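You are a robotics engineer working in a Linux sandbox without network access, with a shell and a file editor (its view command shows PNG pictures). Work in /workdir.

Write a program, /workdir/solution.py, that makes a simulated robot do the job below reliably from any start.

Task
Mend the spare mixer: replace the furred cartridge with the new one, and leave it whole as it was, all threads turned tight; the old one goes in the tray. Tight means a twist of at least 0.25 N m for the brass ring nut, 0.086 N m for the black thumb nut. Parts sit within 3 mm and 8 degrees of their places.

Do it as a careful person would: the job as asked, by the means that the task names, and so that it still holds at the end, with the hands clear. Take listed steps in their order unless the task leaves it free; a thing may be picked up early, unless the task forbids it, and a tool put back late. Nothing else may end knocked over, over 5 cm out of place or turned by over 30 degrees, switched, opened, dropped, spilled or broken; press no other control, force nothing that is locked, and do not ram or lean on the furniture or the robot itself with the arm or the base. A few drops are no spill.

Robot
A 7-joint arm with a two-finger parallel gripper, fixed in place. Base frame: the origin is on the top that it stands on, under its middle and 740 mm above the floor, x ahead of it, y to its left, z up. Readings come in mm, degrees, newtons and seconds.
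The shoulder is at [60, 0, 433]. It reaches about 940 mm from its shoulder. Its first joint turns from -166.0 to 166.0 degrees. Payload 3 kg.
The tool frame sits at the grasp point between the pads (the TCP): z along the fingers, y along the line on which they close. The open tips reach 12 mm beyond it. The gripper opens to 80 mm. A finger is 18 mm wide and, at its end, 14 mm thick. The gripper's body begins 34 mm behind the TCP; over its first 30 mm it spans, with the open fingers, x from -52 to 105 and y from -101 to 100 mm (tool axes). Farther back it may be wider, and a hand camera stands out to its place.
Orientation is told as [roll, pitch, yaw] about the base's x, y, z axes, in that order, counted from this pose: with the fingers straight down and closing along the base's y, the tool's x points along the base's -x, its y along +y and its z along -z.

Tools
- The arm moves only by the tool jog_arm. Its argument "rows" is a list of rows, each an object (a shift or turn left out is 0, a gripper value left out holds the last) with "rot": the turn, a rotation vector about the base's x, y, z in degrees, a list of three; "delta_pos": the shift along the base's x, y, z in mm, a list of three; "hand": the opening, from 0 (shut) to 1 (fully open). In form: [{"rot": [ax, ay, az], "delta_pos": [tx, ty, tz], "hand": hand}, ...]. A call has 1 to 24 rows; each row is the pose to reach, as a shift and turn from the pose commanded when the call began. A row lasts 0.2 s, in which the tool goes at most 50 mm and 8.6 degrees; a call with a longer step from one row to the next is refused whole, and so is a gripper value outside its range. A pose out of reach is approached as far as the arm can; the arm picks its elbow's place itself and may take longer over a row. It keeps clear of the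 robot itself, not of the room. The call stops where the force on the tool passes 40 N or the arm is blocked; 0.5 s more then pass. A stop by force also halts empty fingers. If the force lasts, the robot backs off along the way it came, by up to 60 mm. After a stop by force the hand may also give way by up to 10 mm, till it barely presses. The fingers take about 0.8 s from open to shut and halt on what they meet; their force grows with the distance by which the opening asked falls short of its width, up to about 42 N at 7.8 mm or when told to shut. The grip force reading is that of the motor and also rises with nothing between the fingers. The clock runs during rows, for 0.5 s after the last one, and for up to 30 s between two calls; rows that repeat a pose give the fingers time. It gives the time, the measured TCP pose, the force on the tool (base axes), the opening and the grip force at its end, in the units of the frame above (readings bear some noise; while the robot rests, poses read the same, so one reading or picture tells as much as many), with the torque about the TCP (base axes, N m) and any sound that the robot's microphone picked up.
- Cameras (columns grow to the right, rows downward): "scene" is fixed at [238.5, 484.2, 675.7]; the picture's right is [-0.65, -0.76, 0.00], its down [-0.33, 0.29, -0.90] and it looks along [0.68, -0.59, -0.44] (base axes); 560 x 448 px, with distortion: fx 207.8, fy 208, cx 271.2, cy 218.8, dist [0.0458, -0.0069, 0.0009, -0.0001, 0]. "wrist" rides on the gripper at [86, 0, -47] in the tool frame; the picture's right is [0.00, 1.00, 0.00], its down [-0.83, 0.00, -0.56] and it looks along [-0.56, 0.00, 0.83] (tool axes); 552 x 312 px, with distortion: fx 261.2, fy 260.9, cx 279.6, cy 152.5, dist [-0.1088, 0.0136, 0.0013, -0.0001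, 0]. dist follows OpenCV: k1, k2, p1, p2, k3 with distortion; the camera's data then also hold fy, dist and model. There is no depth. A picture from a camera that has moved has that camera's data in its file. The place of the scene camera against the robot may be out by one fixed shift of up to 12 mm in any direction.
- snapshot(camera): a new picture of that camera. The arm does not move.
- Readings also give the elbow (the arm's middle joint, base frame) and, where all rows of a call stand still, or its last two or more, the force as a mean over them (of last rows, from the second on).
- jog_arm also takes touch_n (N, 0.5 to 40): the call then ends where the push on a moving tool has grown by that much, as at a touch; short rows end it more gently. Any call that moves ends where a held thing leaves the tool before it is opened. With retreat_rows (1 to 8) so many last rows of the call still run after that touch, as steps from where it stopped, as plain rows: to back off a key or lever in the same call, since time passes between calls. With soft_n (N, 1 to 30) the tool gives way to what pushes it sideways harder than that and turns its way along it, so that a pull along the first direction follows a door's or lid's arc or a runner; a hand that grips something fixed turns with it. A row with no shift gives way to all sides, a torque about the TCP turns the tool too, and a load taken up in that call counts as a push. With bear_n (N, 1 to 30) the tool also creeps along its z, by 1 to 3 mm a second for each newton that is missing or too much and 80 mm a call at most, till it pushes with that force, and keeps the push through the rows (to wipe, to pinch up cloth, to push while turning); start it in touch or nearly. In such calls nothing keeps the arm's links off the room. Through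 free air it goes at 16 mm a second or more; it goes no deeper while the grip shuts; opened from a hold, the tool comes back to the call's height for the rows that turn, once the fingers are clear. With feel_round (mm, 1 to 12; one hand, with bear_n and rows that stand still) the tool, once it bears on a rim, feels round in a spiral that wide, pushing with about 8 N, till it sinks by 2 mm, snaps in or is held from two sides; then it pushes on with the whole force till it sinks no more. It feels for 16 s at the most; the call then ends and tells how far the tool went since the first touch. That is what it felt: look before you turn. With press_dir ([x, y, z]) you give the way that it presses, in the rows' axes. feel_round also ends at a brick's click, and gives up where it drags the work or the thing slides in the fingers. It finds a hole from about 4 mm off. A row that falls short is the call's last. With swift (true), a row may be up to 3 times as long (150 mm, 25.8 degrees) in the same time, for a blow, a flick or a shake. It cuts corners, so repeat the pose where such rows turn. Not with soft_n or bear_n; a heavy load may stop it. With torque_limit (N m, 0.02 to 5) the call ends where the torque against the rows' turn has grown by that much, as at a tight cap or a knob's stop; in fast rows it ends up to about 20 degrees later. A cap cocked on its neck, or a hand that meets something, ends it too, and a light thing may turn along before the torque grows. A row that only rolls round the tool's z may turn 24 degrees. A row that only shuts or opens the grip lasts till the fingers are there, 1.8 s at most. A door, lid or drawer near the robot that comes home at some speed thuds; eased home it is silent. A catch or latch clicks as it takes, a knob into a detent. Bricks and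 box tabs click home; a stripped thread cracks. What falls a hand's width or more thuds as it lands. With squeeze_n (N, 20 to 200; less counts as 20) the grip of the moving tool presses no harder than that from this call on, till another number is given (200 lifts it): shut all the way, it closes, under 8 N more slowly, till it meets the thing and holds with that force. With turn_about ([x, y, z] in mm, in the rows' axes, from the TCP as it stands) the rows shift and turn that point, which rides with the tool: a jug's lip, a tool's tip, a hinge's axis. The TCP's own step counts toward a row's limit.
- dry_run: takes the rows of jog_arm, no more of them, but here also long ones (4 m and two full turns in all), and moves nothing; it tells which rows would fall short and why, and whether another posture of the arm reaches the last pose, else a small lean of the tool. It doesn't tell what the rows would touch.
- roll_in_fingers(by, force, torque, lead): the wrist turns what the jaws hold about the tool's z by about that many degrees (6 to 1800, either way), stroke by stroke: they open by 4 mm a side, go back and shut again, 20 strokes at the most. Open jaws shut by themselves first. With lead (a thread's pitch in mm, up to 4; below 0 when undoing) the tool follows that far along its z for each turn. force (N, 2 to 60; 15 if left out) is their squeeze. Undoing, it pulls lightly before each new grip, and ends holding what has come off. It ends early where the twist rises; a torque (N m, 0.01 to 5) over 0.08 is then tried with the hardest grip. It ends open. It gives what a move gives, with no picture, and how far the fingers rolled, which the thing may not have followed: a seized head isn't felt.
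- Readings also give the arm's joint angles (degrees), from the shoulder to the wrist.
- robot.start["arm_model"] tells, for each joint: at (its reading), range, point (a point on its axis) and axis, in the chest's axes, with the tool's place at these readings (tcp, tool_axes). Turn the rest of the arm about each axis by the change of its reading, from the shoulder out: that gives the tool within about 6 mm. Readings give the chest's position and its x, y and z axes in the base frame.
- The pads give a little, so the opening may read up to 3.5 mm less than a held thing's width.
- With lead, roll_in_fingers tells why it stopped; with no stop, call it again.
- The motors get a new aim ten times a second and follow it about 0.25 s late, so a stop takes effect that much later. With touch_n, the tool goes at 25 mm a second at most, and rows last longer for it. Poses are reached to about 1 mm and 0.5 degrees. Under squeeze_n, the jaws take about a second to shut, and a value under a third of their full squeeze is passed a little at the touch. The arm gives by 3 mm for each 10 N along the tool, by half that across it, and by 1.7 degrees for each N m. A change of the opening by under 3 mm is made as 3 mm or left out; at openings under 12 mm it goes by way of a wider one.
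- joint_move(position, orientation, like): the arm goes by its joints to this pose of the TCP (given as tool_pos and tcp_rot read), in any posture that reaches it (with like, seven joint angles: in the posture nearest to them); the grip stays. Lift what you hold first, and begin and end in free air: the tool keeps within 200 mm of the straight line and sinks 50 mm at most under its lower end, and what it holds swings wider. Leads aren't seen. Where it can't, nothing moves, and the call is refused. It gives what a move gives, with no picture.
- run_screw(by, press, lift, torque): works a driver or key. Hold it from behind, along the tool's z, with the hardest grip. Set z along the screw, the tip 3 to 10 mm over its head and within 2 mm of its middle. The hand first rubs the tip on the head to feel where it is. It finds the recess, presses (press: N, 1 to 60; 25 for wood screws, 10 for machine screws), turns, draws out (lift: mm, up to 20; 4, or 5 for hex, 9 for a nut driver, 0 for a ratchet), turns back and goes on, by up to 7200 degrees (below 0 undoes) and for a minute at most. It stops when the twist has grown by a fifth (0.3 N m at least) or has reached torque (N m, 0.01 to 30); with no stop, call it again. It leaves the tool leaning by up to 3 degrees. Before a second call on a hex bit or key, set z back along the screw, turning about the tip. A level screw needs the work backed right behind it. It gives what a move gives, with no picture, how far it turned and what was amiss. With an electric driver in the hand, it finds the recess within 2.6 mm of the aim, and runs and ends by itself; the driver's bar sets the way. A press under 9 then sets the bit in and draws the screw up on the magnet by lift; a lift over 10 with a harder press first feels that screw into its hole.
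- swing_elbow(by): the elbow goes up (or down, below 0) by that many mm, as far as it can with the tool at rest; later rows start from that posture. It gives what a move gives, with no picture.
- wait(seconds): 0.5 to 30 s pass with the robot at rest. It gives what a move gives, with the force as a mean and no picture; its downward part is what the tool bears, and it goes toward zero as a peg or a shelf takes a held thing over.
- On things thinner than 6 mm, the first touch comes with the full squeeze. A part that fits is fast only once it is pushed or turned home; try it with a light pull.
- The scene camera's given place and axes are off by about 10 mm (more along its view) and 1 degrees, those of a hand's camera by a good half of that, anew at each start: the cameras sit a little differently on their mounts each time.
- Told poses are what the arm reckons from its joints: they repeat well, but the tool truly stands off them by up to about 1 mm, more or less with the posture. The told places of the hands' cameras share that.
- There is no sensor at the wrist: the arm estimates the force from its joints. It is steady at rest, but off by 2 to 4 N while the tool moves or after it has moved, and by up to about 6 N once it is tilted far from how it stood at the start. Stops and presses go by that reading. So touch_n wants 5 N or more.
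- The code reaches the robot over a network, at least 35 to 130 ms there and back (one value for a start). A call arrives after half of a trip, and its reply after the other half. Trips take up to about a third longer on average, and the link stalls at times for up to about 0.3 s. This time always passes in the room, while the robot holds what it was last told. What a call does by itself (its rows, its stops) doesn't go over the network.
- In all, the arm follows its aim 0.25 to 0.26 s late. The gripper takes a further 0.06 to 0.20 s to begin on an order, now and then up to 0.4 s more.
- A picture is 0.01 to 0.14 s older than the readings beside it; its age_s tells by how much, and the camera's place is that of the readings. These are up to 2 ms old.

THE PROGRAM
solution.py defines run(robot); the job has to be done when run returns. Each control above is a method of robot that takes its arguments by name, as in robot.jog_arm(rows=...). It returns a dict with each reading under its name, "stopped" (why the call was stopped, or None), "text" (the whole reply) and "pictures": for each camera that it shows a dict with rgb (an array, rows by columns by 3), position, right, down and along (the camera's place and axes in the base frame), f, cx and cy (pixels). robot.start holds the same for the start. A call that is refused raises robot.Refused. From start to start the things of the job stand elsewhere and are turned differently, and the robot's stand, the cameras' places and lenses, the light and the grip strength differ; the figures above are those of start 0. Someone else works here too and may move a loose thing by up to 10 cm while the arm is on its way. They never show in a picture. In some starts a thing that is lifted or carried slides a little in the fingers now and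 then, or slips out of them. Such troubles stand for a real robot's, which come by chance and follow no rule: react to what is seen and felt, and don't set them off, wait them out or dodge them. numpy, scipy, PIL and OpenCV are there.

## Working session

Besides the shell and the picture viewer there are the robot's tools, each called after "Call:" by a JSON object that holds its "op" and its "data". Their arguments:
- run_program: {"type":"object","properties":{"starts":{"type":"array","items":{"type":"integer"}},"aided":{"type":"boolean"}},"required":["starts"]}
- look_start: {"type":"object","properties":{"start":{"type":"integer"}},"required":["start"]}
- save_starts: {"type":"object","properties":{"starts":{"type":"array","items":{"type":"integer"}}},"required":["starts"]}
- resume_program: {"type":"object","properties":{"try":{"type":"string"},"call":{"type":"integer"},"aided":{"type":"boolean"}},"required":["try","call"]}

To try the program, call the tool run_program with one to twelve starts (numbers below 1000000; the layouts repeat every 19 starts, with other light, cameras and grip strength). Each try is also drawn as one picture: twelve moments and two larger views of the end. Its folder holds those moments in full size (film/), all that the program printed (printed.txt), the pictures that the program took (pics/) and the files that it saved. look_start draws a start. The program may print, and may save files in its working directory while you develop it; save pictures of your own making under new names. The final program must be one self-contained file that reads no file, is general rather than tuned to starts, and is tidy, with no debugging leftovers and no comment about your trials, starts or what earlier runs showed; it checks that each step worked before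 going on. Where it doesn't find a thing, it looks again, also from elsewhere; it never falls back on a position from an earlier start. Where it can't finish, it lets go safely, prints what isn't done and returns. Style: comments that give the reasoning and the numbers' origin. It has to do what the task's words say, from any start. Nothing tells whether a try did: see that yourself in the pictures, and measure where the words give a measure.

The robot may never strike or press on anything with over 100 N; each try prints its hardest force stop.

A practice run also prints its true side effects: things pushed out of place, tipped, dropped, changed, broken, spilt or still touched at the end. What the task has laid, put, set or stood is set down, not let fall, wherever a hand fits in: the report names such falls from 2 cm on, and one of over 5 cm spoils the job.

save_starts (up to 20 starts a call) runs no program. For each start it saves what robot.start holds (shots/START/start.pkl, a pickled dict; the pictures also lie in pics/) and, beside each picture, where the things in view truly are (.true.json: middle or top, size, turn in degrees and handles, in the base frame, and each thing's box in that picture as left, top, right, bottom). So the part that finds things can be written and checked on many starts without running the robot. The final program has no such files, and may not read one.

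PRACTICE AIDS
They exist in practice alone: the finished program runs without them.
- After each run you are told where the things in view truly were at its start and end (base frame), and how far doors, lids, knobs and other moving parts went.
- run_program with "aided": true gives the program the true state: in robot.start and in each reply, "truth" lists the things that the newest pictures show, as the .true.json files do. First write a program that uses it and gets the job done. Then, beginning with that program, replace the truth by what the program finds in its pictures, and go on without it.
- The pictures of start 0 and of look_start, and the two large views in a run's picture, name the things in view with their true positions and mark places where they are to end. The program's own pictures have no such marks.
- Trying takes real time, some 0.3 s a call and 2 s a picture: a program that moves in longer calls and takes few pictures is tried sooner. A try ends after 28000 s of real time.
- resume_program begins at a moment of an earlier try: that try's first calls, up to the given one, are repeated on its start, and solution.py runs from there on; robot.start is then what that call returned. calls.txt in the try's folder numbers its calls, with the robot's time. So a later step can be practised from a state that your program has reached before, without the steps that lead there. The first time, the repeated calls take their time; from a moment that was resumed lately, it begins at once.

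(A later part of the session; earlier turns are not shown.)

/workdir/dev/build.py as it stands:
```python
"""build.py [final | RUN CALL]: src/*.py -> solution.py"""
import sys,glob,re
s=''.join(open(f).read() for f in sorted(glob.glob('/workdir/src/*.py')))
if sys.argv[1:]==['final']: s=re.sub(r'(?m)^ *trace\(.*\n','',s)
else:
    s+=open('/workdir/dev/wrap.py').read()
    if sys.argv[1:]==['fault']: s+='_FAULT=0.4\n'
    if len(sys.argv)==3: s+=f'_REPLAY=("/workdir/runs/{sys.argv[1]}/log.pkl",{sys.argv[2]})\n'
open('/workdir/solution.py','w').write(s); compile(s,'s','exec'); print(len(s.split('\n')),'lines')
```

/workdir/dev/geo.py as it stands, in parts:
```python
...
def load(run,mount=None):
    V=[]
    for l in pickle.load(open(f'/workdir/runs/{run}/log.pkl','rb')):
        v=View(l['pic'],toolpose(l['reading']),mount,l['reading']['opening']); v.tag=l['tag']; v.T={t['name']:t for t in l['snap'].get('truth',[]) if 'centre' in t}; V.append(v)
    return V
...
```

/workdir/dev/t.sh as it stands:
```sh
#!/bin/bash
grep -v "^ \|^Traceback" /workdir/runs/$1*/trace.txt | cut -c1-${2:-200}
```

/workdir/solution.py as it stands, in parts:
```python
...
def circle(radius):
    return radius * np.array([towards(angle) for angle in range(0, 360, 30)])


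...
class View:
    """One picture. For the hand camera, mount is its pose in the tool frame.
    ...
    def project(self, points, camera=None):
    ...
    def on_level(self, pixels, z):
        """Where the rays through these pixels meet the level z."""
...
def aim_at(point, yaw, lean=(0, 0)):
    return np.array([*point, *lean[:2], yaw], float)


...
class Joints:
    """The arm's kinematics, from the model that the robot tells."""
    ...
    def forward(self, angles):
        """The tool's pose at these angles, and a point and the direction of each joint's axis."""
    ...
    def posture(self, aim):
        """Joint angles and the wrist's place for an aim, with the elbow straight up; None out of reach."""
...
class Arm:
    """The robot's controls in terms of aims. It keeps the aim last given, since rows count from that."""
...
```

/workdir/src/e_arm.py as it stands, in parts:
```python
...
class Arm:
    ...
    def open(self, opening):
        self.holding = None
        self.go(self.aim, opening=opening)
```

```bash
cd /workdir && cat > /tmp/s2.py <<'E'
import glob,pickle,re,numpy as np,json
for f in sorted(glob.glob('/workdir/shots/*/start.pkl'),key=lambda f:int(f.split('/')[-2])%19):
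    n=int(f.split('/')[-2]); S=pickle.load(open(f,'rb'))
    T=json.load(open(f.replace('start.pkl','pics/000_scene.true.json')))
    T=T if isinstance(T,list) else T.get('things',T)
    m=[t for t in T if 'mixer' in json.dumps(t)][:1]
    print(n%19,n,np.round(S['tool_pos']).astype(int).tolist(),np.round(S['pictures']['scene']['position']).tolist(),np.round(S['pictures']['scene']['along'],2).tolist(), str(m)[:100])
E
python /tmp/s2.py; ls runs/036_start159
```

```text
0 0 [522, 62, 354] [238.0, 484.0, 676.0] [0.68, -0.59, -0.44] [{'name': 'spare mixer', 'centre': [489.0, 220.0, 67.0], 'size': [173.0, 120.0, 115.0], 'yaw': 45.0,
0 1007 [413, 280, 418] [229.0, 484.0, 668.0] [0.32, -0.58, -0.74] [{'name': 'spare mixer', 'centre': [489.0, 220.0, 67.0], 'size': [173.0, 120.0, 115.0], 'yaw': 45.0,
1 1008 [-18, 540, 355] [397.0, -474.0, 842.0] [-0.1, 0.98, -0.19] []
1 1 [304, 432, 437] [406.0, -629.0, 831.0] [0.23, 0.76, -0.61] [{'name': 'spare mixer', 'centre': [290.0, 451.0, 67.0], 'size': [173.0, 120.0, 115.0], 'yaw': 90.0,
2 1009 [-10, 382, 376] [218.0, -475.0, 677.0] [-0.09, 0.91, -0.41] [{'name': 'spare mixer', 'centre': [240.0, 501.0, 67.0], 'size': [173.0, 120.0, 115.0], 'yaw': 90.0,
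2 2 [-13, 432, 422] [384.0, -634.0, 833.0] [-0.59, 0.6, -0.55] []
3 3 [186, 430, 355] [215.0, -477.0, 674.0] [-0.19, 0.83, -0.52] [{'name': 'spare mixer', 'centre': [290.0, 401.0, 67.0], 'size': [173.0, 120.0, 115.0], 'yaw': 90.0,
3 1010 [458, 75, 446] [224.0, -476.0, 676.0] [0.16, 0.9, -0.42] []
4 1011 [99, 428, 398] [398.0, -624.0, 841.0] [-0.08, 0.96, -0.26] [{'name': 'spare mixer', 'centre': [240.0, 401.0, 67.0], 'size': [173.0, 120.0, 115.0], 'yaw': 90.0,
4 4 [146, 436, 411] [393.0, -478.0, 833.0] [-0.27, 0.8, -0.54] [{'name': 'spare mixer', 'centre': [240.0, 401.0, 67.0], 'size': [173.0, 120.0, 115.0], 'yaw': 90.0,
5 5 [407, 264, 438] [403.0, -476.0, 835.0] [0.1, 0.89, -0.45] [{'name': 'spare mixer', 'centre': [340.0, 451.0, 67.0], 'size': [173.0, 120.0, 115.0], 'yaw': 90.0,
5 1012 [292, 257, 414] [222.0, -484.0, 826.0] [0.08, 0.6, -0.8] [{'name': 'spare mixer', 'centre': [340.0, 451.0, 67.0], 'size': [173.0, 120.0, 115.0], 'yaw': 90.0,
6 6 [380, 355, 389] [402.0, 644.0, 821.0] [0.06, -0.2, -0.98] [{'name': 'spare mixer', 'centre': [340.0, 501.0, 67.0], 'size': [173.0, 120.0, 115.0], 'yaw': 90.0,
6 1013 [351, 280, 371] [234.0, 497.0, 665.0] [0.51, -0.11, -0.85] [{'name': 'spare mixer', 'centre': [340.0, 501.0, 67.0], 'size': [173.0, 120.0, 115.0], 'yaw': 90.0,
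7 7 [57, 511, 353] [216.0, 643.0, 662.0] [-0.14, -0.27, -0.95] [{'name': 'spare mixer', 'centre': [190.0, 501.0, 67.0], 'size': [173.0, 120.0, 115.0], 'yaw': 90.0,
7 1014 [445, 297, 453] [230.0, 497.0, 822.0] [0.36, -0.11, -0.93] []
8 8 [125, 379, 447] [396.0, -476.0, 835.0] [-0.14, 0.87, -0.46] []
8 1015 [-52, 482, 444] [397.0, -625.0, 838.0] [-0.11, 0.92, -0.37] []
9 1016 [-172, 454, 431] [51.0, 634.0, 826.0] [0.05, -0.59, -0.8] []
9 9 [77, 516, 383] [385.0, 495.0, 665.0] [-0.54, -0.18, -0.82] [{'name': 'spare mixer', 'centre': [140.0, 451.0, 67.0], 'size': [173.0, 120.0, 115.0], 'yaw': 90.0,
10 10 [489, 61, 369] [239.0, 492.0, 670.0] [0.71, -0.28, -0.64] [{'name': 'spare mixer', 'centre': [489.0, 220.0, 67.0], 'size': [173.0, 120.0, 115.0], 'yaw': 45.0,
10 1017 [340, 303, 402] [51.0, -474.0, 840.0] [0.03, 0.96, -0.28] [{'name': 'spare mixer', 'centre': [489.0, 220.0, 67.0], 'size': [173.0, 120.0, 115.0], 'yaw': 45.0,
11 11 [477, -7, 355] [57.0, 628.0, 673.0] [0.25, -0.8, -0.55] []
11 1018 [198, 510, 384] [392.0, 498.0, 662.0] [-0.3, -0.08, -0.95] [{'name': 'spare mixer', 'centre': [347.0, 291.0, 67.0], 'size': [173.0, 120.0, 115.0], 'yaw': 45.0,
12 1019 [354, 340, 446] [213.0, -632.0, 829.0] [-0.25, 0.67, -0.7] [{'name': 'spare mixer', 'centre': [290.0, 451.0, 67.0], 'size': [173.0, 120.0, 115.0], 'yaw': 90.0,
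12 1000 [340, 293, 397] [210.0, -626.0, 841.0] [-0.39, 0.89, -0.24] [{'name': 'spare mixer', 'centre': [290.0, 451.0, 67.0], 'size': [173.0, 120.0, 115.0], 'yaw': 90.0,
12 12 [508, 234, 356] [225.0, 639.0, 823.0] [0.19, -0.4, -0.9] [{'name': 'spare mixer', 'centre': [290.0, 451.0, 67.0], 'size': [173.0, 120.0, 115.0], 'yaw': 90.0,
13 13 [154, 491, 370] [398.0, -626.0, 674.0] [-0.06, 0.87, -0.49] [{'name': 'spare mixer', 'centre': [347.0, 362.0, 67.0], 'size': [173.0, 120.0, 115.0], 'yaw': 45.0,
13 1001 [270, 440, 365] [398.0, -626.0, 675.0] [-0.08, 0.89, -0.45] [{'name': 'spare mixer', 'centre': [347.0, 362.0, 67.0], 'size': [173.0, 120.0, 115.0], 'yaw': 45.0,
14 1002 [513, 223, 354] [237.0, 502.0, 666.0] [0.63, 0.05, -0.78] [{'name': 'spare mixer', 'centre': [524.0, 185.0, 67.0], 'size': [173.0, 120.0, 115.0], 'yaw': 45.0,
14 14 [277, 357, 453] [54.0, -477.0, 674.0] [0.15, 0.86, -0.49] []
15 1003 [385, -210, 426] [73.0, -490.0, 678.0] [0.85, 0.38, -0.36] []
15 15 [538, 66, 412] [72.0, -495.0, 833.0] [0.82, 0.17, -0.54] [{'name': 'spare mixer', 'centre': [524.0, 114.0, 67.0], 'size': [173.0, 120.0, 115.0], 'yaw': 45.0,
16 1004 [74, 482, 408] [210.0, 648.0, 662.0] [-0.36, -0.06, -0.93] [{'name': 'spare mixer', 'centre': [240.0, 401.0, 67.0], 'size': [173.0, 120.0, 115.0], 'yaw': 90.0,
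16 16 [194, 411, 422] [397.0, 491.0, 662.0] [-0.13, -0.35, -0.93] [{'name': 'spare mixer', 'centre': [240.0, 401.0, 67.0], 'size': [173.0, 120.0, 115.0], 'yaw': 90.0,
17 17 [40, 531, 416] [394.0, -630.0, 830.0] [-0.22, 0.72, -0.65] [{'name': 'spare mixer', 'centre': [240.0, 501.0, 67.0], 'size': [173.0, 120.0, 115.0], 'yaw': 90.0,
17 1005 [308, 281, 368] [408.0, -634.0, 827.0] [0.29, 0.57, -0.77] [{'name': 'spare mixer', 'centre': [240.0, 501.0, 67.0], 'size': [173.0, 120.0, 115.0], 'yaw': 90.0,
18 1006 [-7, 414, 429] [396.0, -474.0, 679.0] [-0.16, 0.94, -0.31] []
18 18 [177, 404, 453] [228.0, -476.0, 839.0] [0.31, 0.89, -0.32] [{'name': 'spare mixer', 'centre': [290.0, 501.0, 67.0], 'size': [173.0, 120.0, 115.0], 'yaw': 90.0,
calls.txt
film.png
log.pkl
printed.txt
solution.py
trace.txt
```

View /workdir/runs/036_start159/film.png

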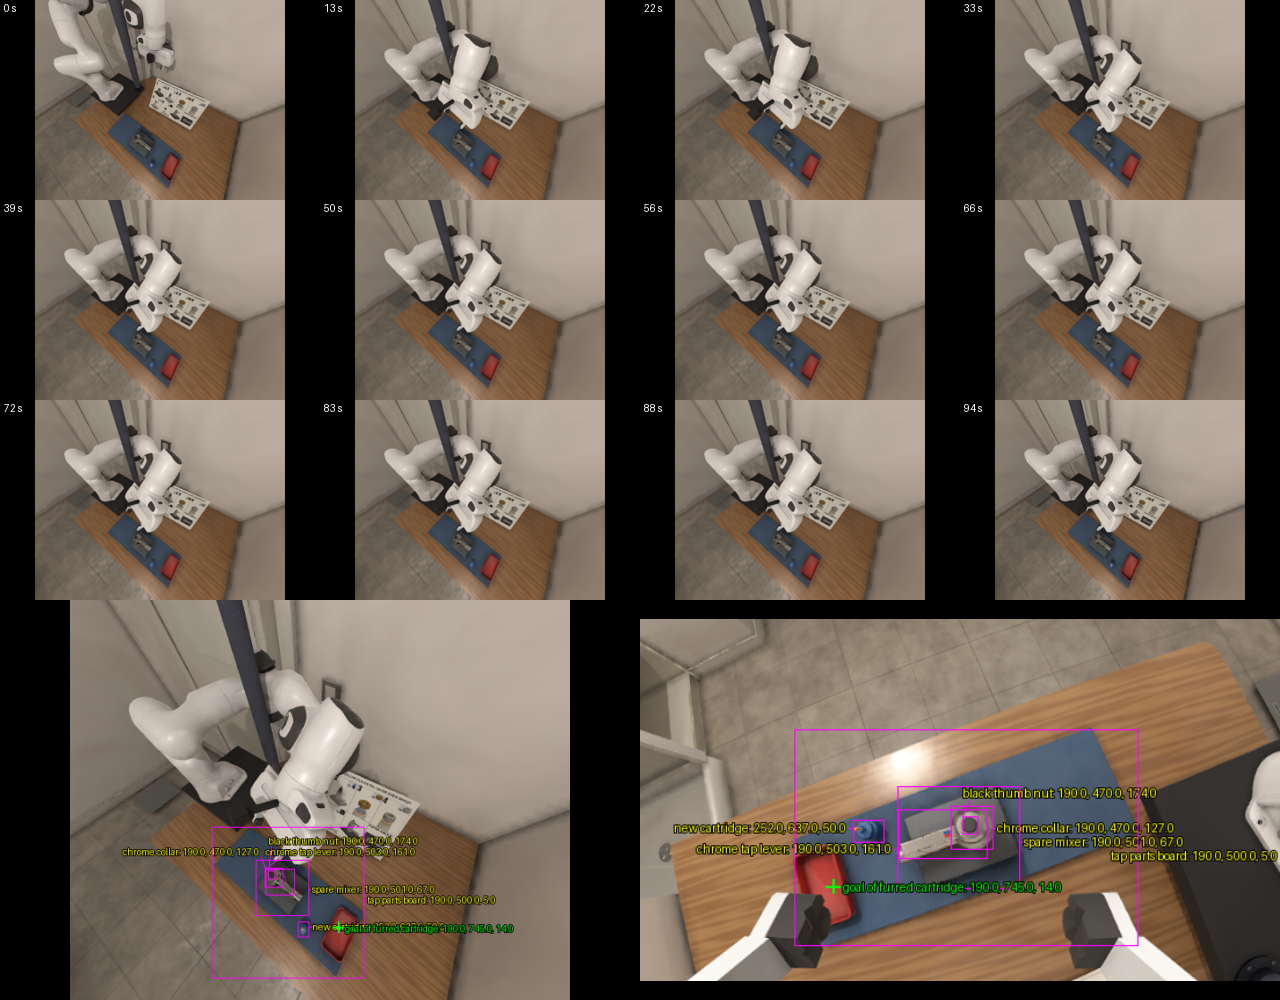

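```bash
cd /workdir && cat > /tmp/s3.py <<'E'
import pickle,numpy as np,cv2
L=pickle.load(open('/workdir/runs/036_start159/log.pkl','rb'))
S=[L[0][2]]+[pickle.load(open(f'/workdir/shots/{n}/start.pkl','rb')) for n in (1016,1008,1015,1009,1006)]
ims=[]
for s in S:
    p=s['pictures']['scene']; print(s['elbow'],s['joint angles'],p['position'],p['along'])
    im=cv2.resize(np.array(p['rgb']),(560,448)); ims.append(im)
print(L[0][2]['text'][:3000])
print(L[2][2]['elbow'])
cv2.imwrite('/workdir/v/a.png',np.vstack([np.hstack(ims[:3]),np.hstack(ims[3:])])[...,::-1])
E
python /tmp/s3.py
```

```text
[-119.9, -101.9, 686.2] [49.6, -45.3, 58.9, 133.0, 38.5, 77.7, 89.5] [208.2 641.9 824.5] [-0.4349 -0.2967 -0.8502]
[32.9, 38.9, 755.7] [106.6, -6.5, 10.3, 126.0, 1.3, 60.3, 116.1] [ 51.3 633.9 825.9] [ 0.0473 -0.5947 -0.8025]
[43.8, 105.8, 741.9] [100.6, 4.5, -2.5, 124.8, 0.3, 50.5, 97.9] [ 397.2 -473.5  842.5] [-0.1039  0.9766 -0.1881]
[-3.0, 17.9, 753.1] [52.7, -14.3, 47.7, 127.2, 11.8, 63.2, 94.0] [ 397.1 -625.   837.6] [-0.1065  0.9217 -0.3729]
[-33.0, -65.9, 738.8] [61.9, -30.1, 38.1, 151.4, 22.2, 55.1, 82.9] [ 217.6 -475.4  676.6] [-0.0863  0.9096 -0.4065]
[-32.0, -52.3, 741.9] [58.0, -28.3, 38.0, 141.5, 19.3, 62.9, 83.3] [ 395.7 -474.5  679.3] [-0.158   0.9387 -0.3063]
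time_s: 0.0
tool_pos: [-166.6, 375.3, 460.5]
tcp_rot: [0.0, 0.0, 0.0]
contact_force: [0.0, 0.2, 0.0]
ft_torque: [-0.01, 0.0, 0.0]
opening: 80.0
grip_force: 0.1
joint angles: [49.6, -45.3, 58.9, 133.0, 38.5, 77.7, 89.5]
elbow: [-119.9, -101.9, 686.2]
chest position: [-0.0, 0.1, 432.9]
chest axes: [[1.0, -0.0002, 0.0], [0.0002, 1.0, 0.0], [0.0, 0.0, 1.0]]
[-240.1, 121.1, 477.1]
```

View /workdir/v/a.png

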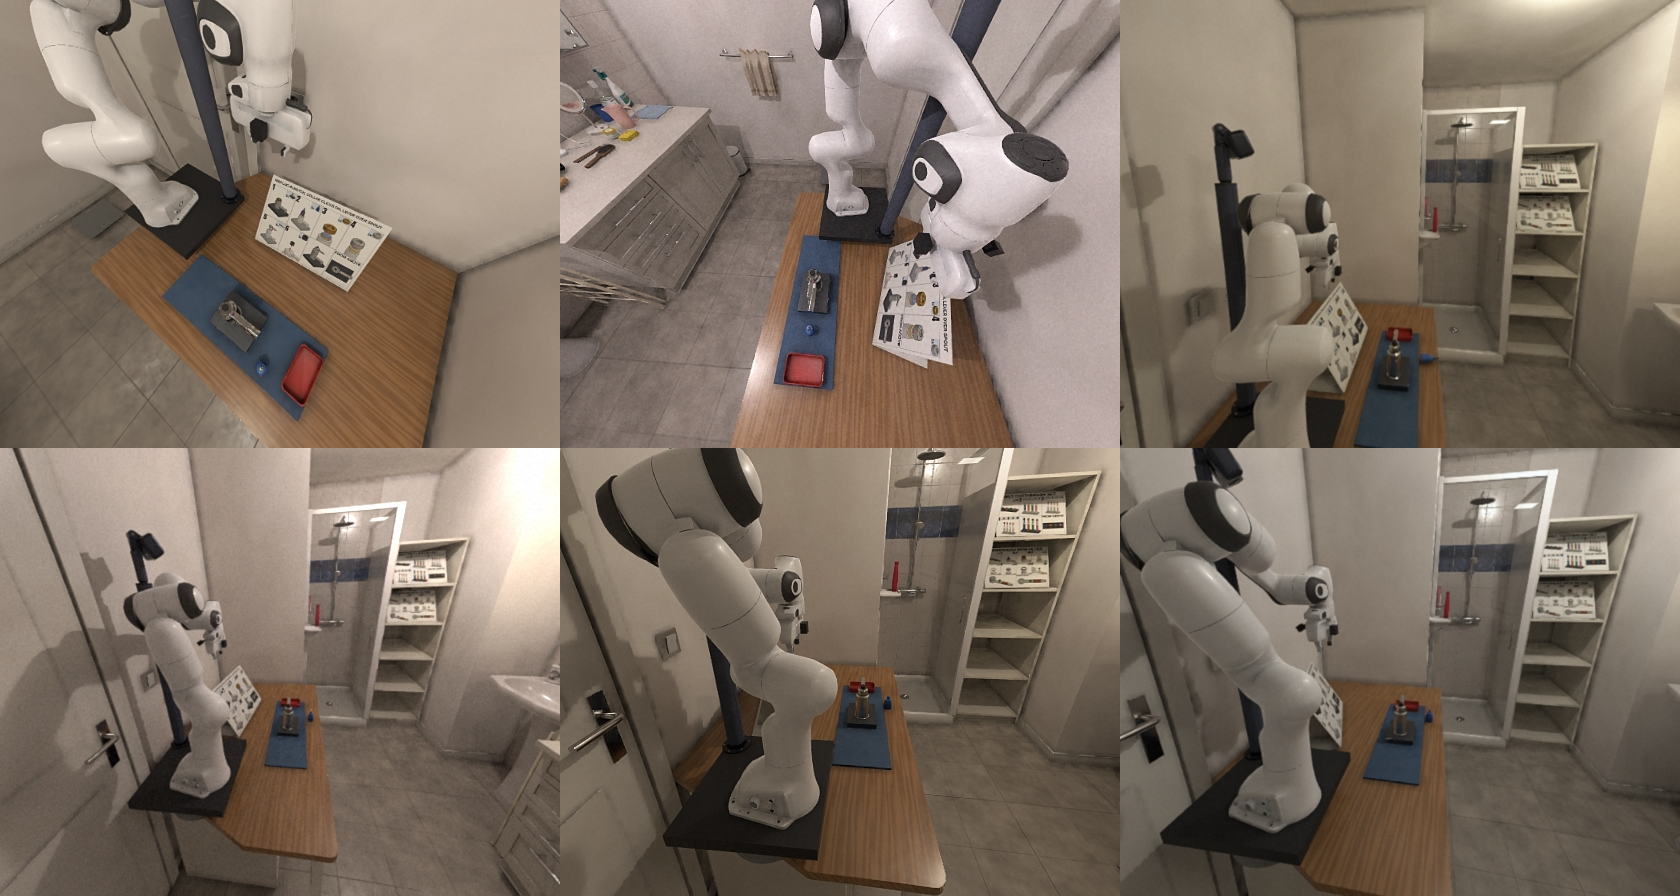

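```bash
cd /workdir && python dev/build.py final && cat > /tmp/s4.py <<'E'
import pickle,numpy as np,cv2,sys,glob,re
sys.path.insert(0,'/workdir')
from solution import *
L=pickle.load(open('/workdir/runs/036_start159/log.pkl','rb'))
S=[L[0][2]]+[pickle.load(open(f'/workdir/shots/{n}/start.pkl','rb')) for n in (1016,1008,1015,1009,1006)]
px=[(229,197),(888-560,237),(1244-1120,412),(179,745-448),(736-560,745-448),(1256-1120,760-448)]
for s,p in zip(S,px):
    v=View(s['pictures']['scene']); print(v.on_level(np.array([p],float),110))
np.set_printoptions(suppress=True,precision=0)
for s in S[:2]+[L[2][2]]:
    J=Joints(S[0]); t,pts,ax=J.forward(np.array(s['joint angles'])); print(np.array(pts),t.p)
print(S[0]['arm_model'])
E
python /tmp/s4.py
```

```text
1975 lines
[[-145.80878289  176.47230079  110.        ]]
[[-168.91193641  184.49064555  110.        ]]
[[-124.02062505  149.63830088  110.        ]]
[[-129.88962394  140.93290259  110.        ]]
[[-143.26810167  163.9744764   110.        ]]
[[-180.35217496  173.5541673   110.        ]]
[[  60.    0.  433.]
 [  60.    0.  433.]
 [ -86. -171.  655.]
 [-120. -102.  685.]
 [-168.  287.  667.]
 [-168.  287.  667.]
 [-167.  375.  561.]] [-167.  375.  461.]
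[[  60.    0.  433.]
 [  60.    0.  433.]
 [  70.  -34.  747.]
 [  33.   39.  756.]
 [-134.  374.  638.]
 [-134.  374.  638.]
 [-173.  453.  531.]] [-173.  454.  431.]
[[  60.    0.  433.]
 [  60.    0.  433.]
 [-253.   44.  448.]
 [-240.  121.  477.]
 [ -28.  431.  591.]
 [ -28.  431.  591.]
 [  84.  488.  535.]] [138. 486. 450.]
{'at': [49.58, -45.26, 58.93, 133.03, 38.53, 77.7, 89.45], 'range': [[-164.0, 164.0], [-99.0, 99.0], [-164.0, 164.0], [6.0, 174.0], [-164.0, 164.0], [-33.0, 179.0], [-209.0, 119.0]], 'point': [[60.0, 0.0, 0.0], [60.0, 0.0, 0.0], [-85.5, -170.9, 222.5], [-119.9, -102.3, 252.7], [-167.4, 287.2, 234.2], [-167.4, 287.2, 234.2], [-166.5, 375.2, 127.3]], 'axis': [[0.0, 0.0, 1.0], [-0.7614, 0.6483, 0.0], [-0.4605, -0.5408, 0.7039], [-0.7838, -0.1244, -0.6084], [0.0097, 0.9771, -0.2124], [-1.0, 0.0101, 0.0004], [-0.0004, 0.0006, -1.0]], 'slides': [False, False, False, False, False, False, False], 'tcp': [-166.6, 375.3, 27.3], 'tool_axes': [[-1.0, 0.0005, 0.0004], [0.0005, 1.0, 0.0006], [-0.0004, 0.0006, -1.0]]}
```

```bash
cd /workdir && cat > /tmp/s5.py <<'E'
import pickle,numpy as np,cv2,sys,glob,re
sys.path.insert(0,'/workdir')
from solution import *
L=pickle.load(open('/workdir/runs/036_start159/log.pkl','rb'))
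S=[L[0][2]]+[pickle.load(open(f'/workdir/shots/{n}/start.pkl','rb')) for n in (1016,1007,1013,1014,1018,1004,1002)]
ims=[]
for s in S[:4]:
    v=View(s['pictures']['scene']); im=cv2.resize(np.array(s['pictures']['scene']['rgb']),None,fx=1.5,fy=1.5)
    for (x,y),c in (((-165,190),(255,0,0)),((-120,170),(0,255,0))):
        P=np.array([(x,y,z) for z in range(100,800,30)],float)
        for q in v.project(P): cv2.circle(im,tuple((q*1.5).astype(int).tolist()),2,c,-1)
    J=Joints(s); t,pts,ax=J.forward(np.array(s['joint angles']))
    P=np.vstack([np.linspace(a,b,20) for a,b in zip(pts,pts[1:]+[t.p])])
    for q in v.project(P): cv2.circle(im,tuple(np.clip(q*1.5,-1e4,1e4).astype(int).tolist()),1,(0,0,255),-1)
    ims.append(im)
cv2.imwrite('/workdir/v/a.png',np.vstack([np.hstack(ims[:2]),np.hstack(ims[2:])])[...,::-1])
E
python /tmp/s5.py
```

```text
(no output)
```

View /workdir/v/a.png

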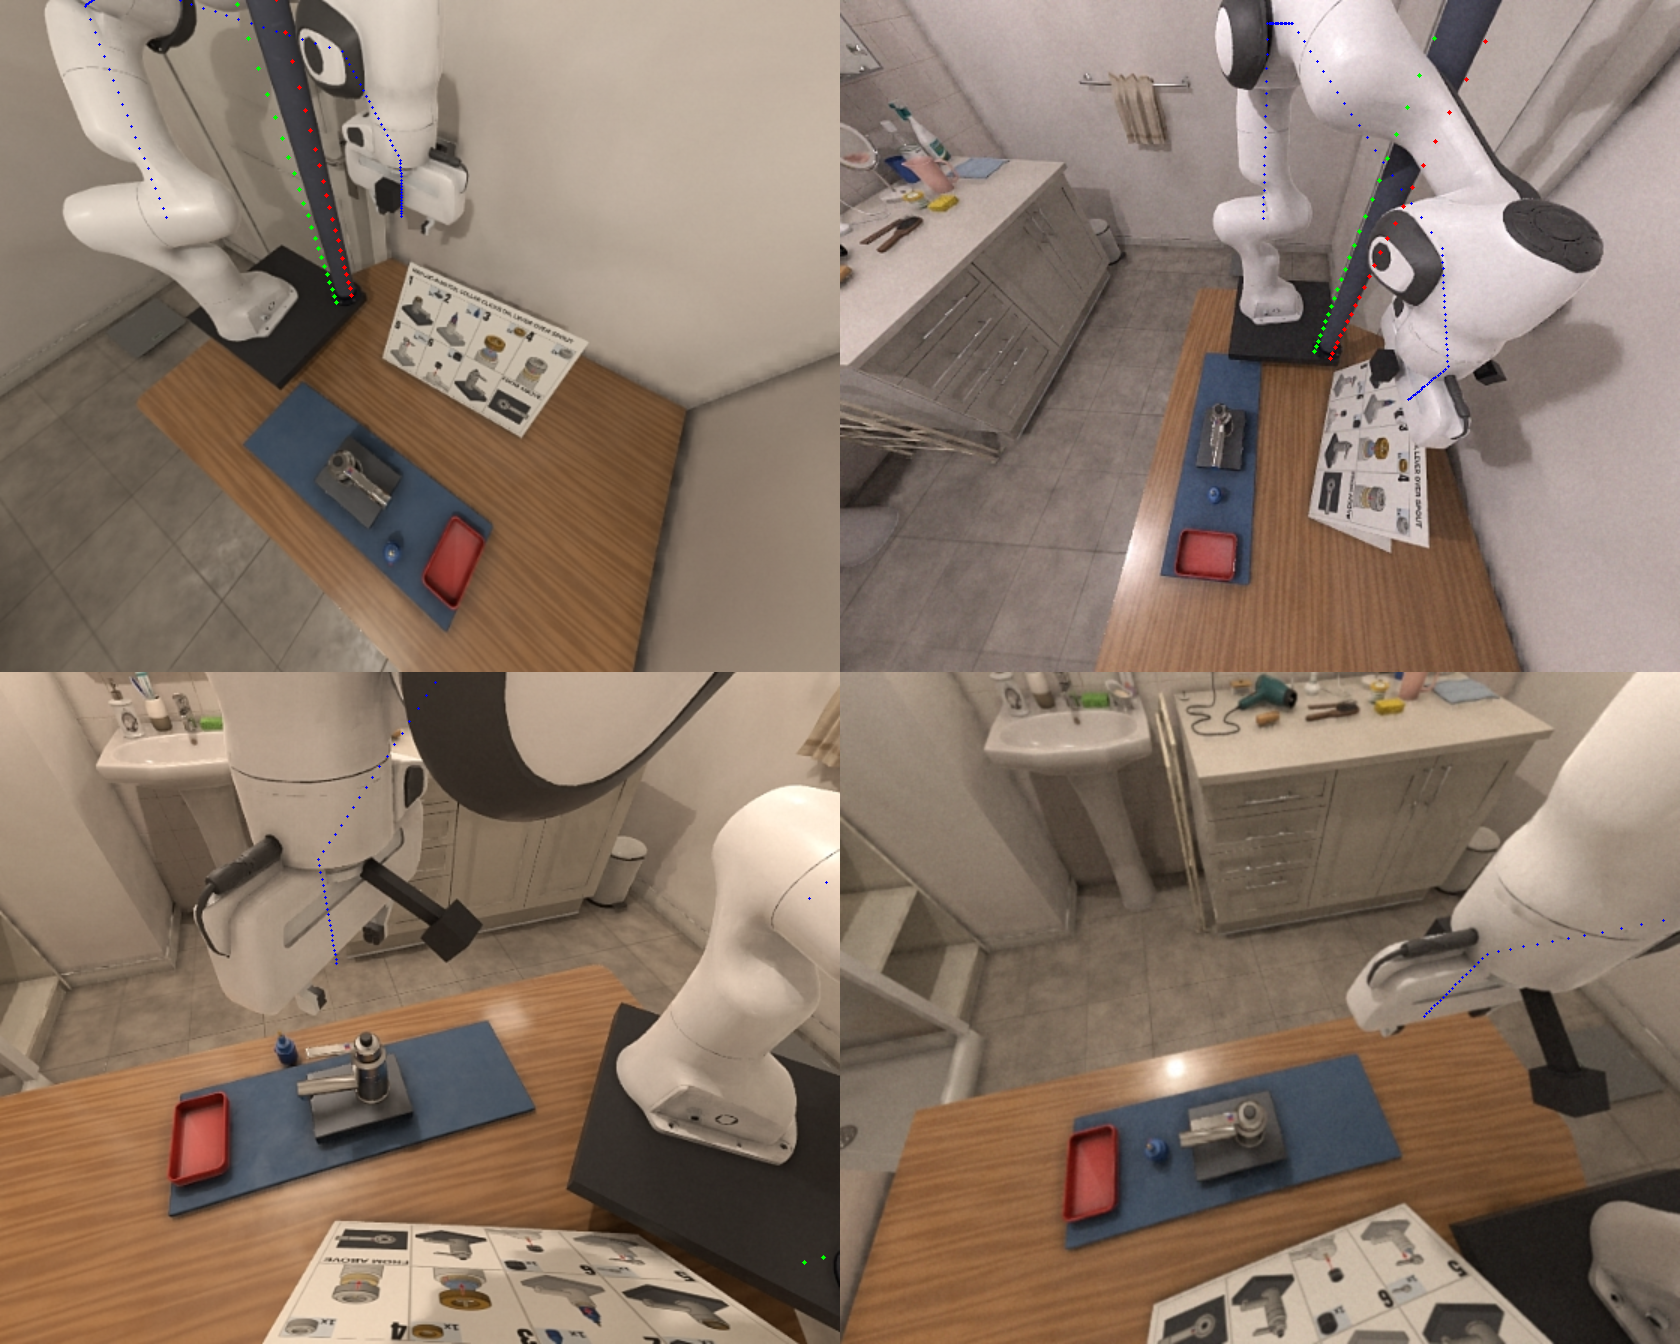

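```bash
cd /workdir && python dev/build.py final && cat >> solution.py <<'E'

def run(robot):
    arm=Arm(robot)
    print(robot.start['joint angles'])
    for p in [(300,350,450),(150,450,450),(500,0,450),(-167,375,460),(0,350,600),(100,250,700),(-150,380,700),(300,0,700)]:
        aim=aim_at(p,0); P=arm.joints.posture(aim)
        for like in ({'like':P[0].tolist()} if P else {}, {}):
            try:
                r=robot.joint_move(position=list(p),orientation=[0,0,0],**like); print(p,bool(like),'OK',r['joint angles'],r['elbow'],r['time_s'],r['stopped'])
                if like and abs(r['joint angles'][2])<15: return
            except robot.Refused as e: print(p,bool(like),str(e)[:60])
E
```

```text
1975 lines
```

Call:
{"op": "run_program", "data": {"starts": [159,59,73]}}

```text
start 159: the program ran to its end; ended at 2 s after 16 calls; force stops 0; side effects: none; picture: runs/038_start159/film.png
truly, at the start (base frame, mm): new cartridge middle [252.0, 637.0, 50.0], turned 29.0 degrees; chrome tap lever middle [190.0, 503.0, 161.0], turned 90.0 degrees; chrome collar middle [190.0, 470.0, 127.0], turned 90.0 degrees; black thumb nut middle [190.0, 470.0, 174.0], turned 90.0 degrees; tray top [190.0, 745.0, 14.0], turned 90.0 degrees; tap leaflet middle [-200.0, 552.0, 133.0], turned 93.0 degrees
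truly, at the end (base frame, mm): new cartridge middle [252.0, 637.0, 50.0], turned 29.0 degrees; chrome tap lever middle [190.0, 503.0, 161.0], turned 90.0 degrees; chrome collar middle [190.0, 470.0, 127.0], turned 90.0 degrees; black thumb nut middle [190.0, 470.0, 174.0], turned 90.0 degrees; tray top [190.0, 745.0, 14.0], turned 90.0 degrees; tap leaflet middle [-200.0, 552.0, 133.0], turned 93.0 degrees
[49.6, -45.3, 58.9, 133.0, 38.5, 77.7, 89.5]
(300, 350, 450) True it found no way there; nothing moved
(300, 350, 450) False it found no way there; nothing moved
(150, 450, 450) True it found no way there; nothing moved
(150, 450, 450) False it found no way there; nothing moved
(500, 0, 450) True it found no way there; nothing moved
(500, 0, 450) False it found no way there; nothing moved
(-167, 375, 460) False OK [49.6, -45.3, 58.9, 133.0, 38.5, 77.7, 89.5] [-119.9, -101.9, 686.2] 1.1 None
(-167, 375, 460) False OK [50.3, -44.6, 58.6, 133.1, 38.0, 77.3, 90.0] [-117.0, -102.1, 687.9] 1.9 None
(0, 350, 600) True it found no way there; nothing moved
(0, 350, 600) False it found no way there; nothing moved
(100, 250, 700) True it found no way there; nothing moved
(100, 250, 700) False it found no way there; nothing moved
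(-150, 380, 700) False it found no way there; nothing moved
(-150, 380, 700) False it found no way there; nothing moved
(300, 0, 700) True it found no way there; nothing moved
(300, 0, 700) False it found no way there; nothing moved

start 59: the program ran to its end; ended at 2 s after 1 calls; force stops 0; side effects: none; picture: runs/038_start59/film.png
truly, at the start (base frame, mm): new cartridge middle [361.0, 598.0, 40.0], turned 49.0 degrees; chrome tap lever middle [240.0, 503.0, 161.0], turned 90.0 degrees; chrome collar middle [240.0, 470.0, 127.0], turned 90.0 degrees; black thumb nut middle [240.0, 470.0, 174.0], turned 90.0 degrees; tray top [240.0, 745.0, 14.0], turned 90.0 degrees; tap leaflet middle [-146.0, 555.0, 133.0], turned 103.0 degrees
truly, at the end (base frame, mm): new cartridge middle [361.0, 598.0, 40.0], turned 49.0 degrees; chrome tap lever middle [240.0, 503.0, 161.0], turned 90.0 degrees; chrome collar middle [240.0, 470.0, 127.0], turned 90.0 degrees; black thumb nut middle [240.0, 470.0, 174.0], turned 90.0 degrees; tray top [240.0, 745.0, 14.0], turned 90.0 degrees; spare mixer middle [240.0, 501.0, 67.0], turned 90.0 degrees
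[55.8, -4.9, 56.3, 131.9, 5.2, 51.0, 108.7]
(300, 350, 450) True OK [55.8, -22.3, -0.3, 139.1, -0.1, 63.1, 55.6] [36.1, -35.8, 757.3] 2.4 None

start 73: the program ran to its end; ended at 2 s after 1 calls; force stops 0; side effects: none; picture: runs/038_start73/film.png
truly, at the start (base frame, mm): new cartridge middle [233.0, 566.0, 50.0], turned 84.0 degrees; chrome tap lever middle [240.0, 403.0, 161.0], turned 90.0 degrees; chrome collar middle [240.0, 370.0, 127.0], turned 90.0 degrees; black thumb nut middle [240.0, 370.0, 174.0], turned 90.0 degrees; tray top [240.0, 645.0, 14.0], turned 90.0 degrees; tap leaflet middle [-95.0, 455.0, 133.0], turned 72.0 degrees
truly, at the end (base frame, mm): new cartridge middle [233.0, 566.0, 50.0], turned 84.0 degrees; chrome tap lever middle [240.0, 403.0, 161.0], turned 90.0 degrees; chrome collar middle [240.0, 370.0, 127.0], turned 90.0 degrees; black thumb nut middle [240.0, 370.0, 174.0], turned 90.0 degrees; tray top [240.0, 645.0, 14.0], turned 90.0 degrees; spare mixer middle [240.0, 401.0, 67.0], turned 90.0 degrees
[52.9, -8.7, 49.4, 125.6, 7.7, 60.3, 98.3]
(300, 350, 450) True OK [56.2, -22.4, -0.7, 139.3, -0.1, 63.0, 55.5] [35.9, -37.1, 756.9] 2.2 None
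```

```bash
cd /workdir
dev/t.sh 036_start155 170 | grep -v -E "felt|pull|press" | tail -42; echo; dev/t.sh 036_start164 170 | grep -v -E "felt|pull|press" | tail -30; ls -la runs/036_start155 runs/036_start164
```

```text
165 303s ground 0.71 0.68 0.42 1.33
165 303s examine tray [0.70 0.89] [289.2 642.8 10.0] 0.00 90.02
168 309s confirm mixer 0.79 1 [0.24 -0.28 -0.00] -0.08
171 313s grip furred cartridge 8.80 [-0.12 -0.06 0.00 0.20 -0.10 0.24]
173 317s put furred cartridge [289.1 642.9 76.1 -0.00 0.00 180.2] 2.83
173 317s INJECT furred cartridge
174 322s SETBACK the furred cartridge has slipped out of the fingers
180 329s sight furred cartridge ((0.65 [265.0 545.6 38.7] 109.68) (0.61 [258.4 543.8 25.1] 89.72) (0.42 [263.4 552.6 24.0] 65.95))
180 329s ground 0.44 0.68 0.50 108.92
180 329s examine furred cartridge [0.68] [264.4 545.1 37.2] 108.92 -122.49
183 338s sight furred cartridge ((0.46 [258.7 547.6 26.8] 89.46) (0.45 [264.3 548.4 38.7] 110.66) (0.38 [257.8 539.6 24.0] 63.85))
183 338s ground 0.49 0.56 0.50 88.70
183 338s examine furred cartridge [0.56 0.57] [262.0 546.0 27.4] 88.70 66.91
183 338s nudge furred cartridge [230.9 581.8 26.1 0.00 -0.00 240.0] [218.9 561.1 26.1 0.00 0.00 240.0]
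192 359s sight furred cartridge ((0.61 [256.9 530.4 29.3] 91.38) (0.59 [254.2 529.1 38.6] 109.39) (0.40 [245.6 514.4 10.0] 1.07))
192 359s ground 0.59 0.65 0.50 103.13
192 359s examine furred cartridge [0.55] [256.1 528.5 27.3] 90.00 -33.91
196 370s sight furred cartridge ((0.56 [254.7 529.5 25.1] 87.56) (0.47 [250.0 520.8 24.5] 62.51) (0.46 [196.8 470.4 63.4] 109.61))
196 370s ground 0.53 0.55 0.50 88.81
196 370s examine furred cartridge [0.55 0.54] [255.8 528.9 27.3] 90.00 146.43
196 370s nudge furred cartridge [238.0 512.4 27.4 -31.9 -8.52 105.0] [194.5 500.8 27.4 -31.9 -8.52 105.0]
203 390s sight furred cartridge ((0.52 [220.8 521.3 18.3] 89.19) (0.49 [219.1 516.6 26.8] 91.33) (0.47 [212.5 512.3 16.3] 64.89))
203 390s ground 0.46 0.51 0.50 86.78
203 390s examine furred cartridge [0.54] [219.4 517.9 23.5] 86.78 62.99
205 397s sight furred cartridge ((0.59 [219.6 516.2 27.3] 88.56) (0.46 [211.8 517.7 38.0] 109.86) (0.41 [204.5 506.0 9.7] 0.93))
205 397s ground 0.47 0.54 0.50 86.80
205 397s examine furred cartridge [0.49 0.66] [218.6 516.7 26.2] 86.80 63.52
205 397s nudge furred cartridge [187.3 497.2 27.3 10.0 -17.3 210.0] [152.3 557.8 27.3 10.0 -17.3 210.0]
214 426s sight furred cartridge ((0.51 [221.8 538.0 28.5] 110.01) (0.46 [211.9 539.0 30.0] 108.89) (0.46 [218.6 542.5 26.2] 92.27))
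214 426s ground 0.51 0.63 0.50 89.31
214 426s examine furred cartridge [0.49] [220.0 537.7 27.3] 90.00 -94.62
217 434s sight furred cartridge ((0.62 [221.0 538.6 24.4] 89.18) (0.58 [225.4 537.3 29.3] 90.42) (0.57 [225.5 533.9 41.0] 109.07))
217 434s ground 0.58 0.67 0.50 89.14
217 434s examine furred cartridge [0.69 0.57] [222.2 537.5 27.3] 90.00 -94.83
217 434s pick furred cartridge [160.4 542.7 27.3 -0.51 -5.98 -4.85] 8.50
222 451s confirm furred cartridge 0.59 1 [0.54 -0.37 0.00] 0.00
224 452s confirm furred cartridge 0.66 1 [0.59 -0.10 0.00] 0.00
227 457s grip furred cartridge 11.80 [0.03 0.37 -0.00 0.01 -0.00 0.05]
228 458s put furred cartridge [421.4 263.0 64.2 -62.4 36.0 60.0] 44.84
232 469s hold furred cartridge 0.50 -1.67 free 0.66 [25.2 0.19 -37.7] 70.01 True
232 469s TROUBLE there is no room to put the furred cartridge down
233 469s END cpu 80.51

466 796s sight thumb nut ((0.72 [293.3 322.4 18.5] 89.79) (0.67 [296.3 325.7 25.7] 140.04) (0.53 [293.1 329.7 14.9] 34.90))
466 796s ground 0.72 0.76 0.42 88.61
466 796s examine thumb nut [0.72] [293.4 322.2 19.1] 90.00 169.99
466 796s hole 0 0.47 0.38
470 805s sight thumb nut ((0.60 [296.2 329.3 9.7] 0.19) (0.56 [281.7 324.9 19.0] 90.09) (0.49 [288.2 327.7 15.0] 34.81))
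470 805s ground 0.73 0.77 0.42 85.51
470 805s examine thumb nut [0.72 0.67] [293.7 322.1 19.1] 90.00 -8.38
470 805s hole 0 0.48 0.39
470 805s pick thumb nut [294.7 329.0 24.4 5.94 -0.87 81.6] 17
473 813s confirm thumb nut 0.69 1 [-0.17 0.23 0.00] 0.00
475 814s confirm thumb nut 0.78 1 [-0.02 -0.16 0.00] 0.00
481 822s grip thumb nut 16.50 [0.78 0.52 -0.18 0.37 -0.24 0.17]
482 823s put thumb nut [109.9 410.5 14.2 6.00 0.20 91.9] 18.57
484 827s hold thumb nut 0.85 0.56 free 0.94 [-0.56 0.08 -0.16] 2.62 False
485 833s down thumb nut [0.86 0.96 -0.31 0.30 0.03 0.22] 0.60 [111.1 403.9 9.1]
490 839s sight thumb nut ((0.75 [111.0 403.2 7.79] 89.49) (0.66 [110.9 405.6 3.63] 35.28) (0.59 [110.7 410.5 -0.17] 0.57))
490 839s ground 0.73 0.86 0.42 87.51
490 839s examine thumb nut [0.73] [110.8 402.4 9.1] 90.00 3.06
490 839s hole 0 0.47 0.69
494 846s sight thumb nut ((0.55 [106.8 408.2 14.7] 140.19) (0.51 [109.7 416.4 9.2] 90.01) (0.50 [114.1 408.0 4.16] 34.76))
494 846s ground 0.70 0.80 0.42 85.84
494 846s examine thumb nut [0.72 0.65] [110.6 402.4 9.1] 90.00 2.06
494 846s hole 0 0.47 0.70
494 846s pick thumb nut [110.4 409.4 16.1 -24.0 -0.86 272.1] 17
499 862s confirm thumb nut 0.63 0.95 [-0.19 0.20 0.00] 0.00
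501 863s confirm thumb nut 0.77 0.86 [0.01 0.01 0.00] 0.00
507 871s grip thumb nut 16.50 [-0.20 0.62 -0.52 -0.30 0.07 0.48]
508 872s TROUBLE there is no room to put the thumb nut down
509 872s hold thumb nut 0.80 1.07 free 0.93 [-0.06 -0.04 -0.71] 4.57 False
509 872s END cpu 174.72
runs/036_start155:
total 21384
drwxr-xr-x   2 agent agent     4096 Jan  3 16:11 .
drwxr-xr-x 186 agent agent     4096 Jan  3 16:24 ..
-rw-r--r--   1 agent agent     4574 Jan  1  1970 calls.txt
-rw-r--r--   1 agent agent  1229943 Jan  1  1970 film.png
-rw-r--r--   1 agent agent 20527599 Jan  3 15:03 log.pkl
-rw-r--r--   1 agent agent      332 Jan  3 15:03 printed.txt
-rw-r--r--   1 agent agent   104229 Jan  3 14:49 solution.py
-rw-r--r--   1 agent agent     7645 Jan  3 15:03 trace.txt

runs/036_start164:
total 1272
drwxr-xr-x   2 agent agent    4096 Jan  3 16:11 .
drwxr-xr-x 186 agent agent    4096 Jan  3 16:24 ..
-rw-r--r--   1 agent agent   10178 Jan  1  1970 calls.txt
-rw-r--r--   1 agent agent 1152228 Jan  1  1970 film.png
-rw-r--r--   1 agent agent     381 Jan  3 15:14 printed.txt
-rw-r--r--   1 agent agent  104229 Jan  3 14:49 solution.py
-rw-r--r--   1 agent agent   14542 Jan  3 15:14 trace.txt
```

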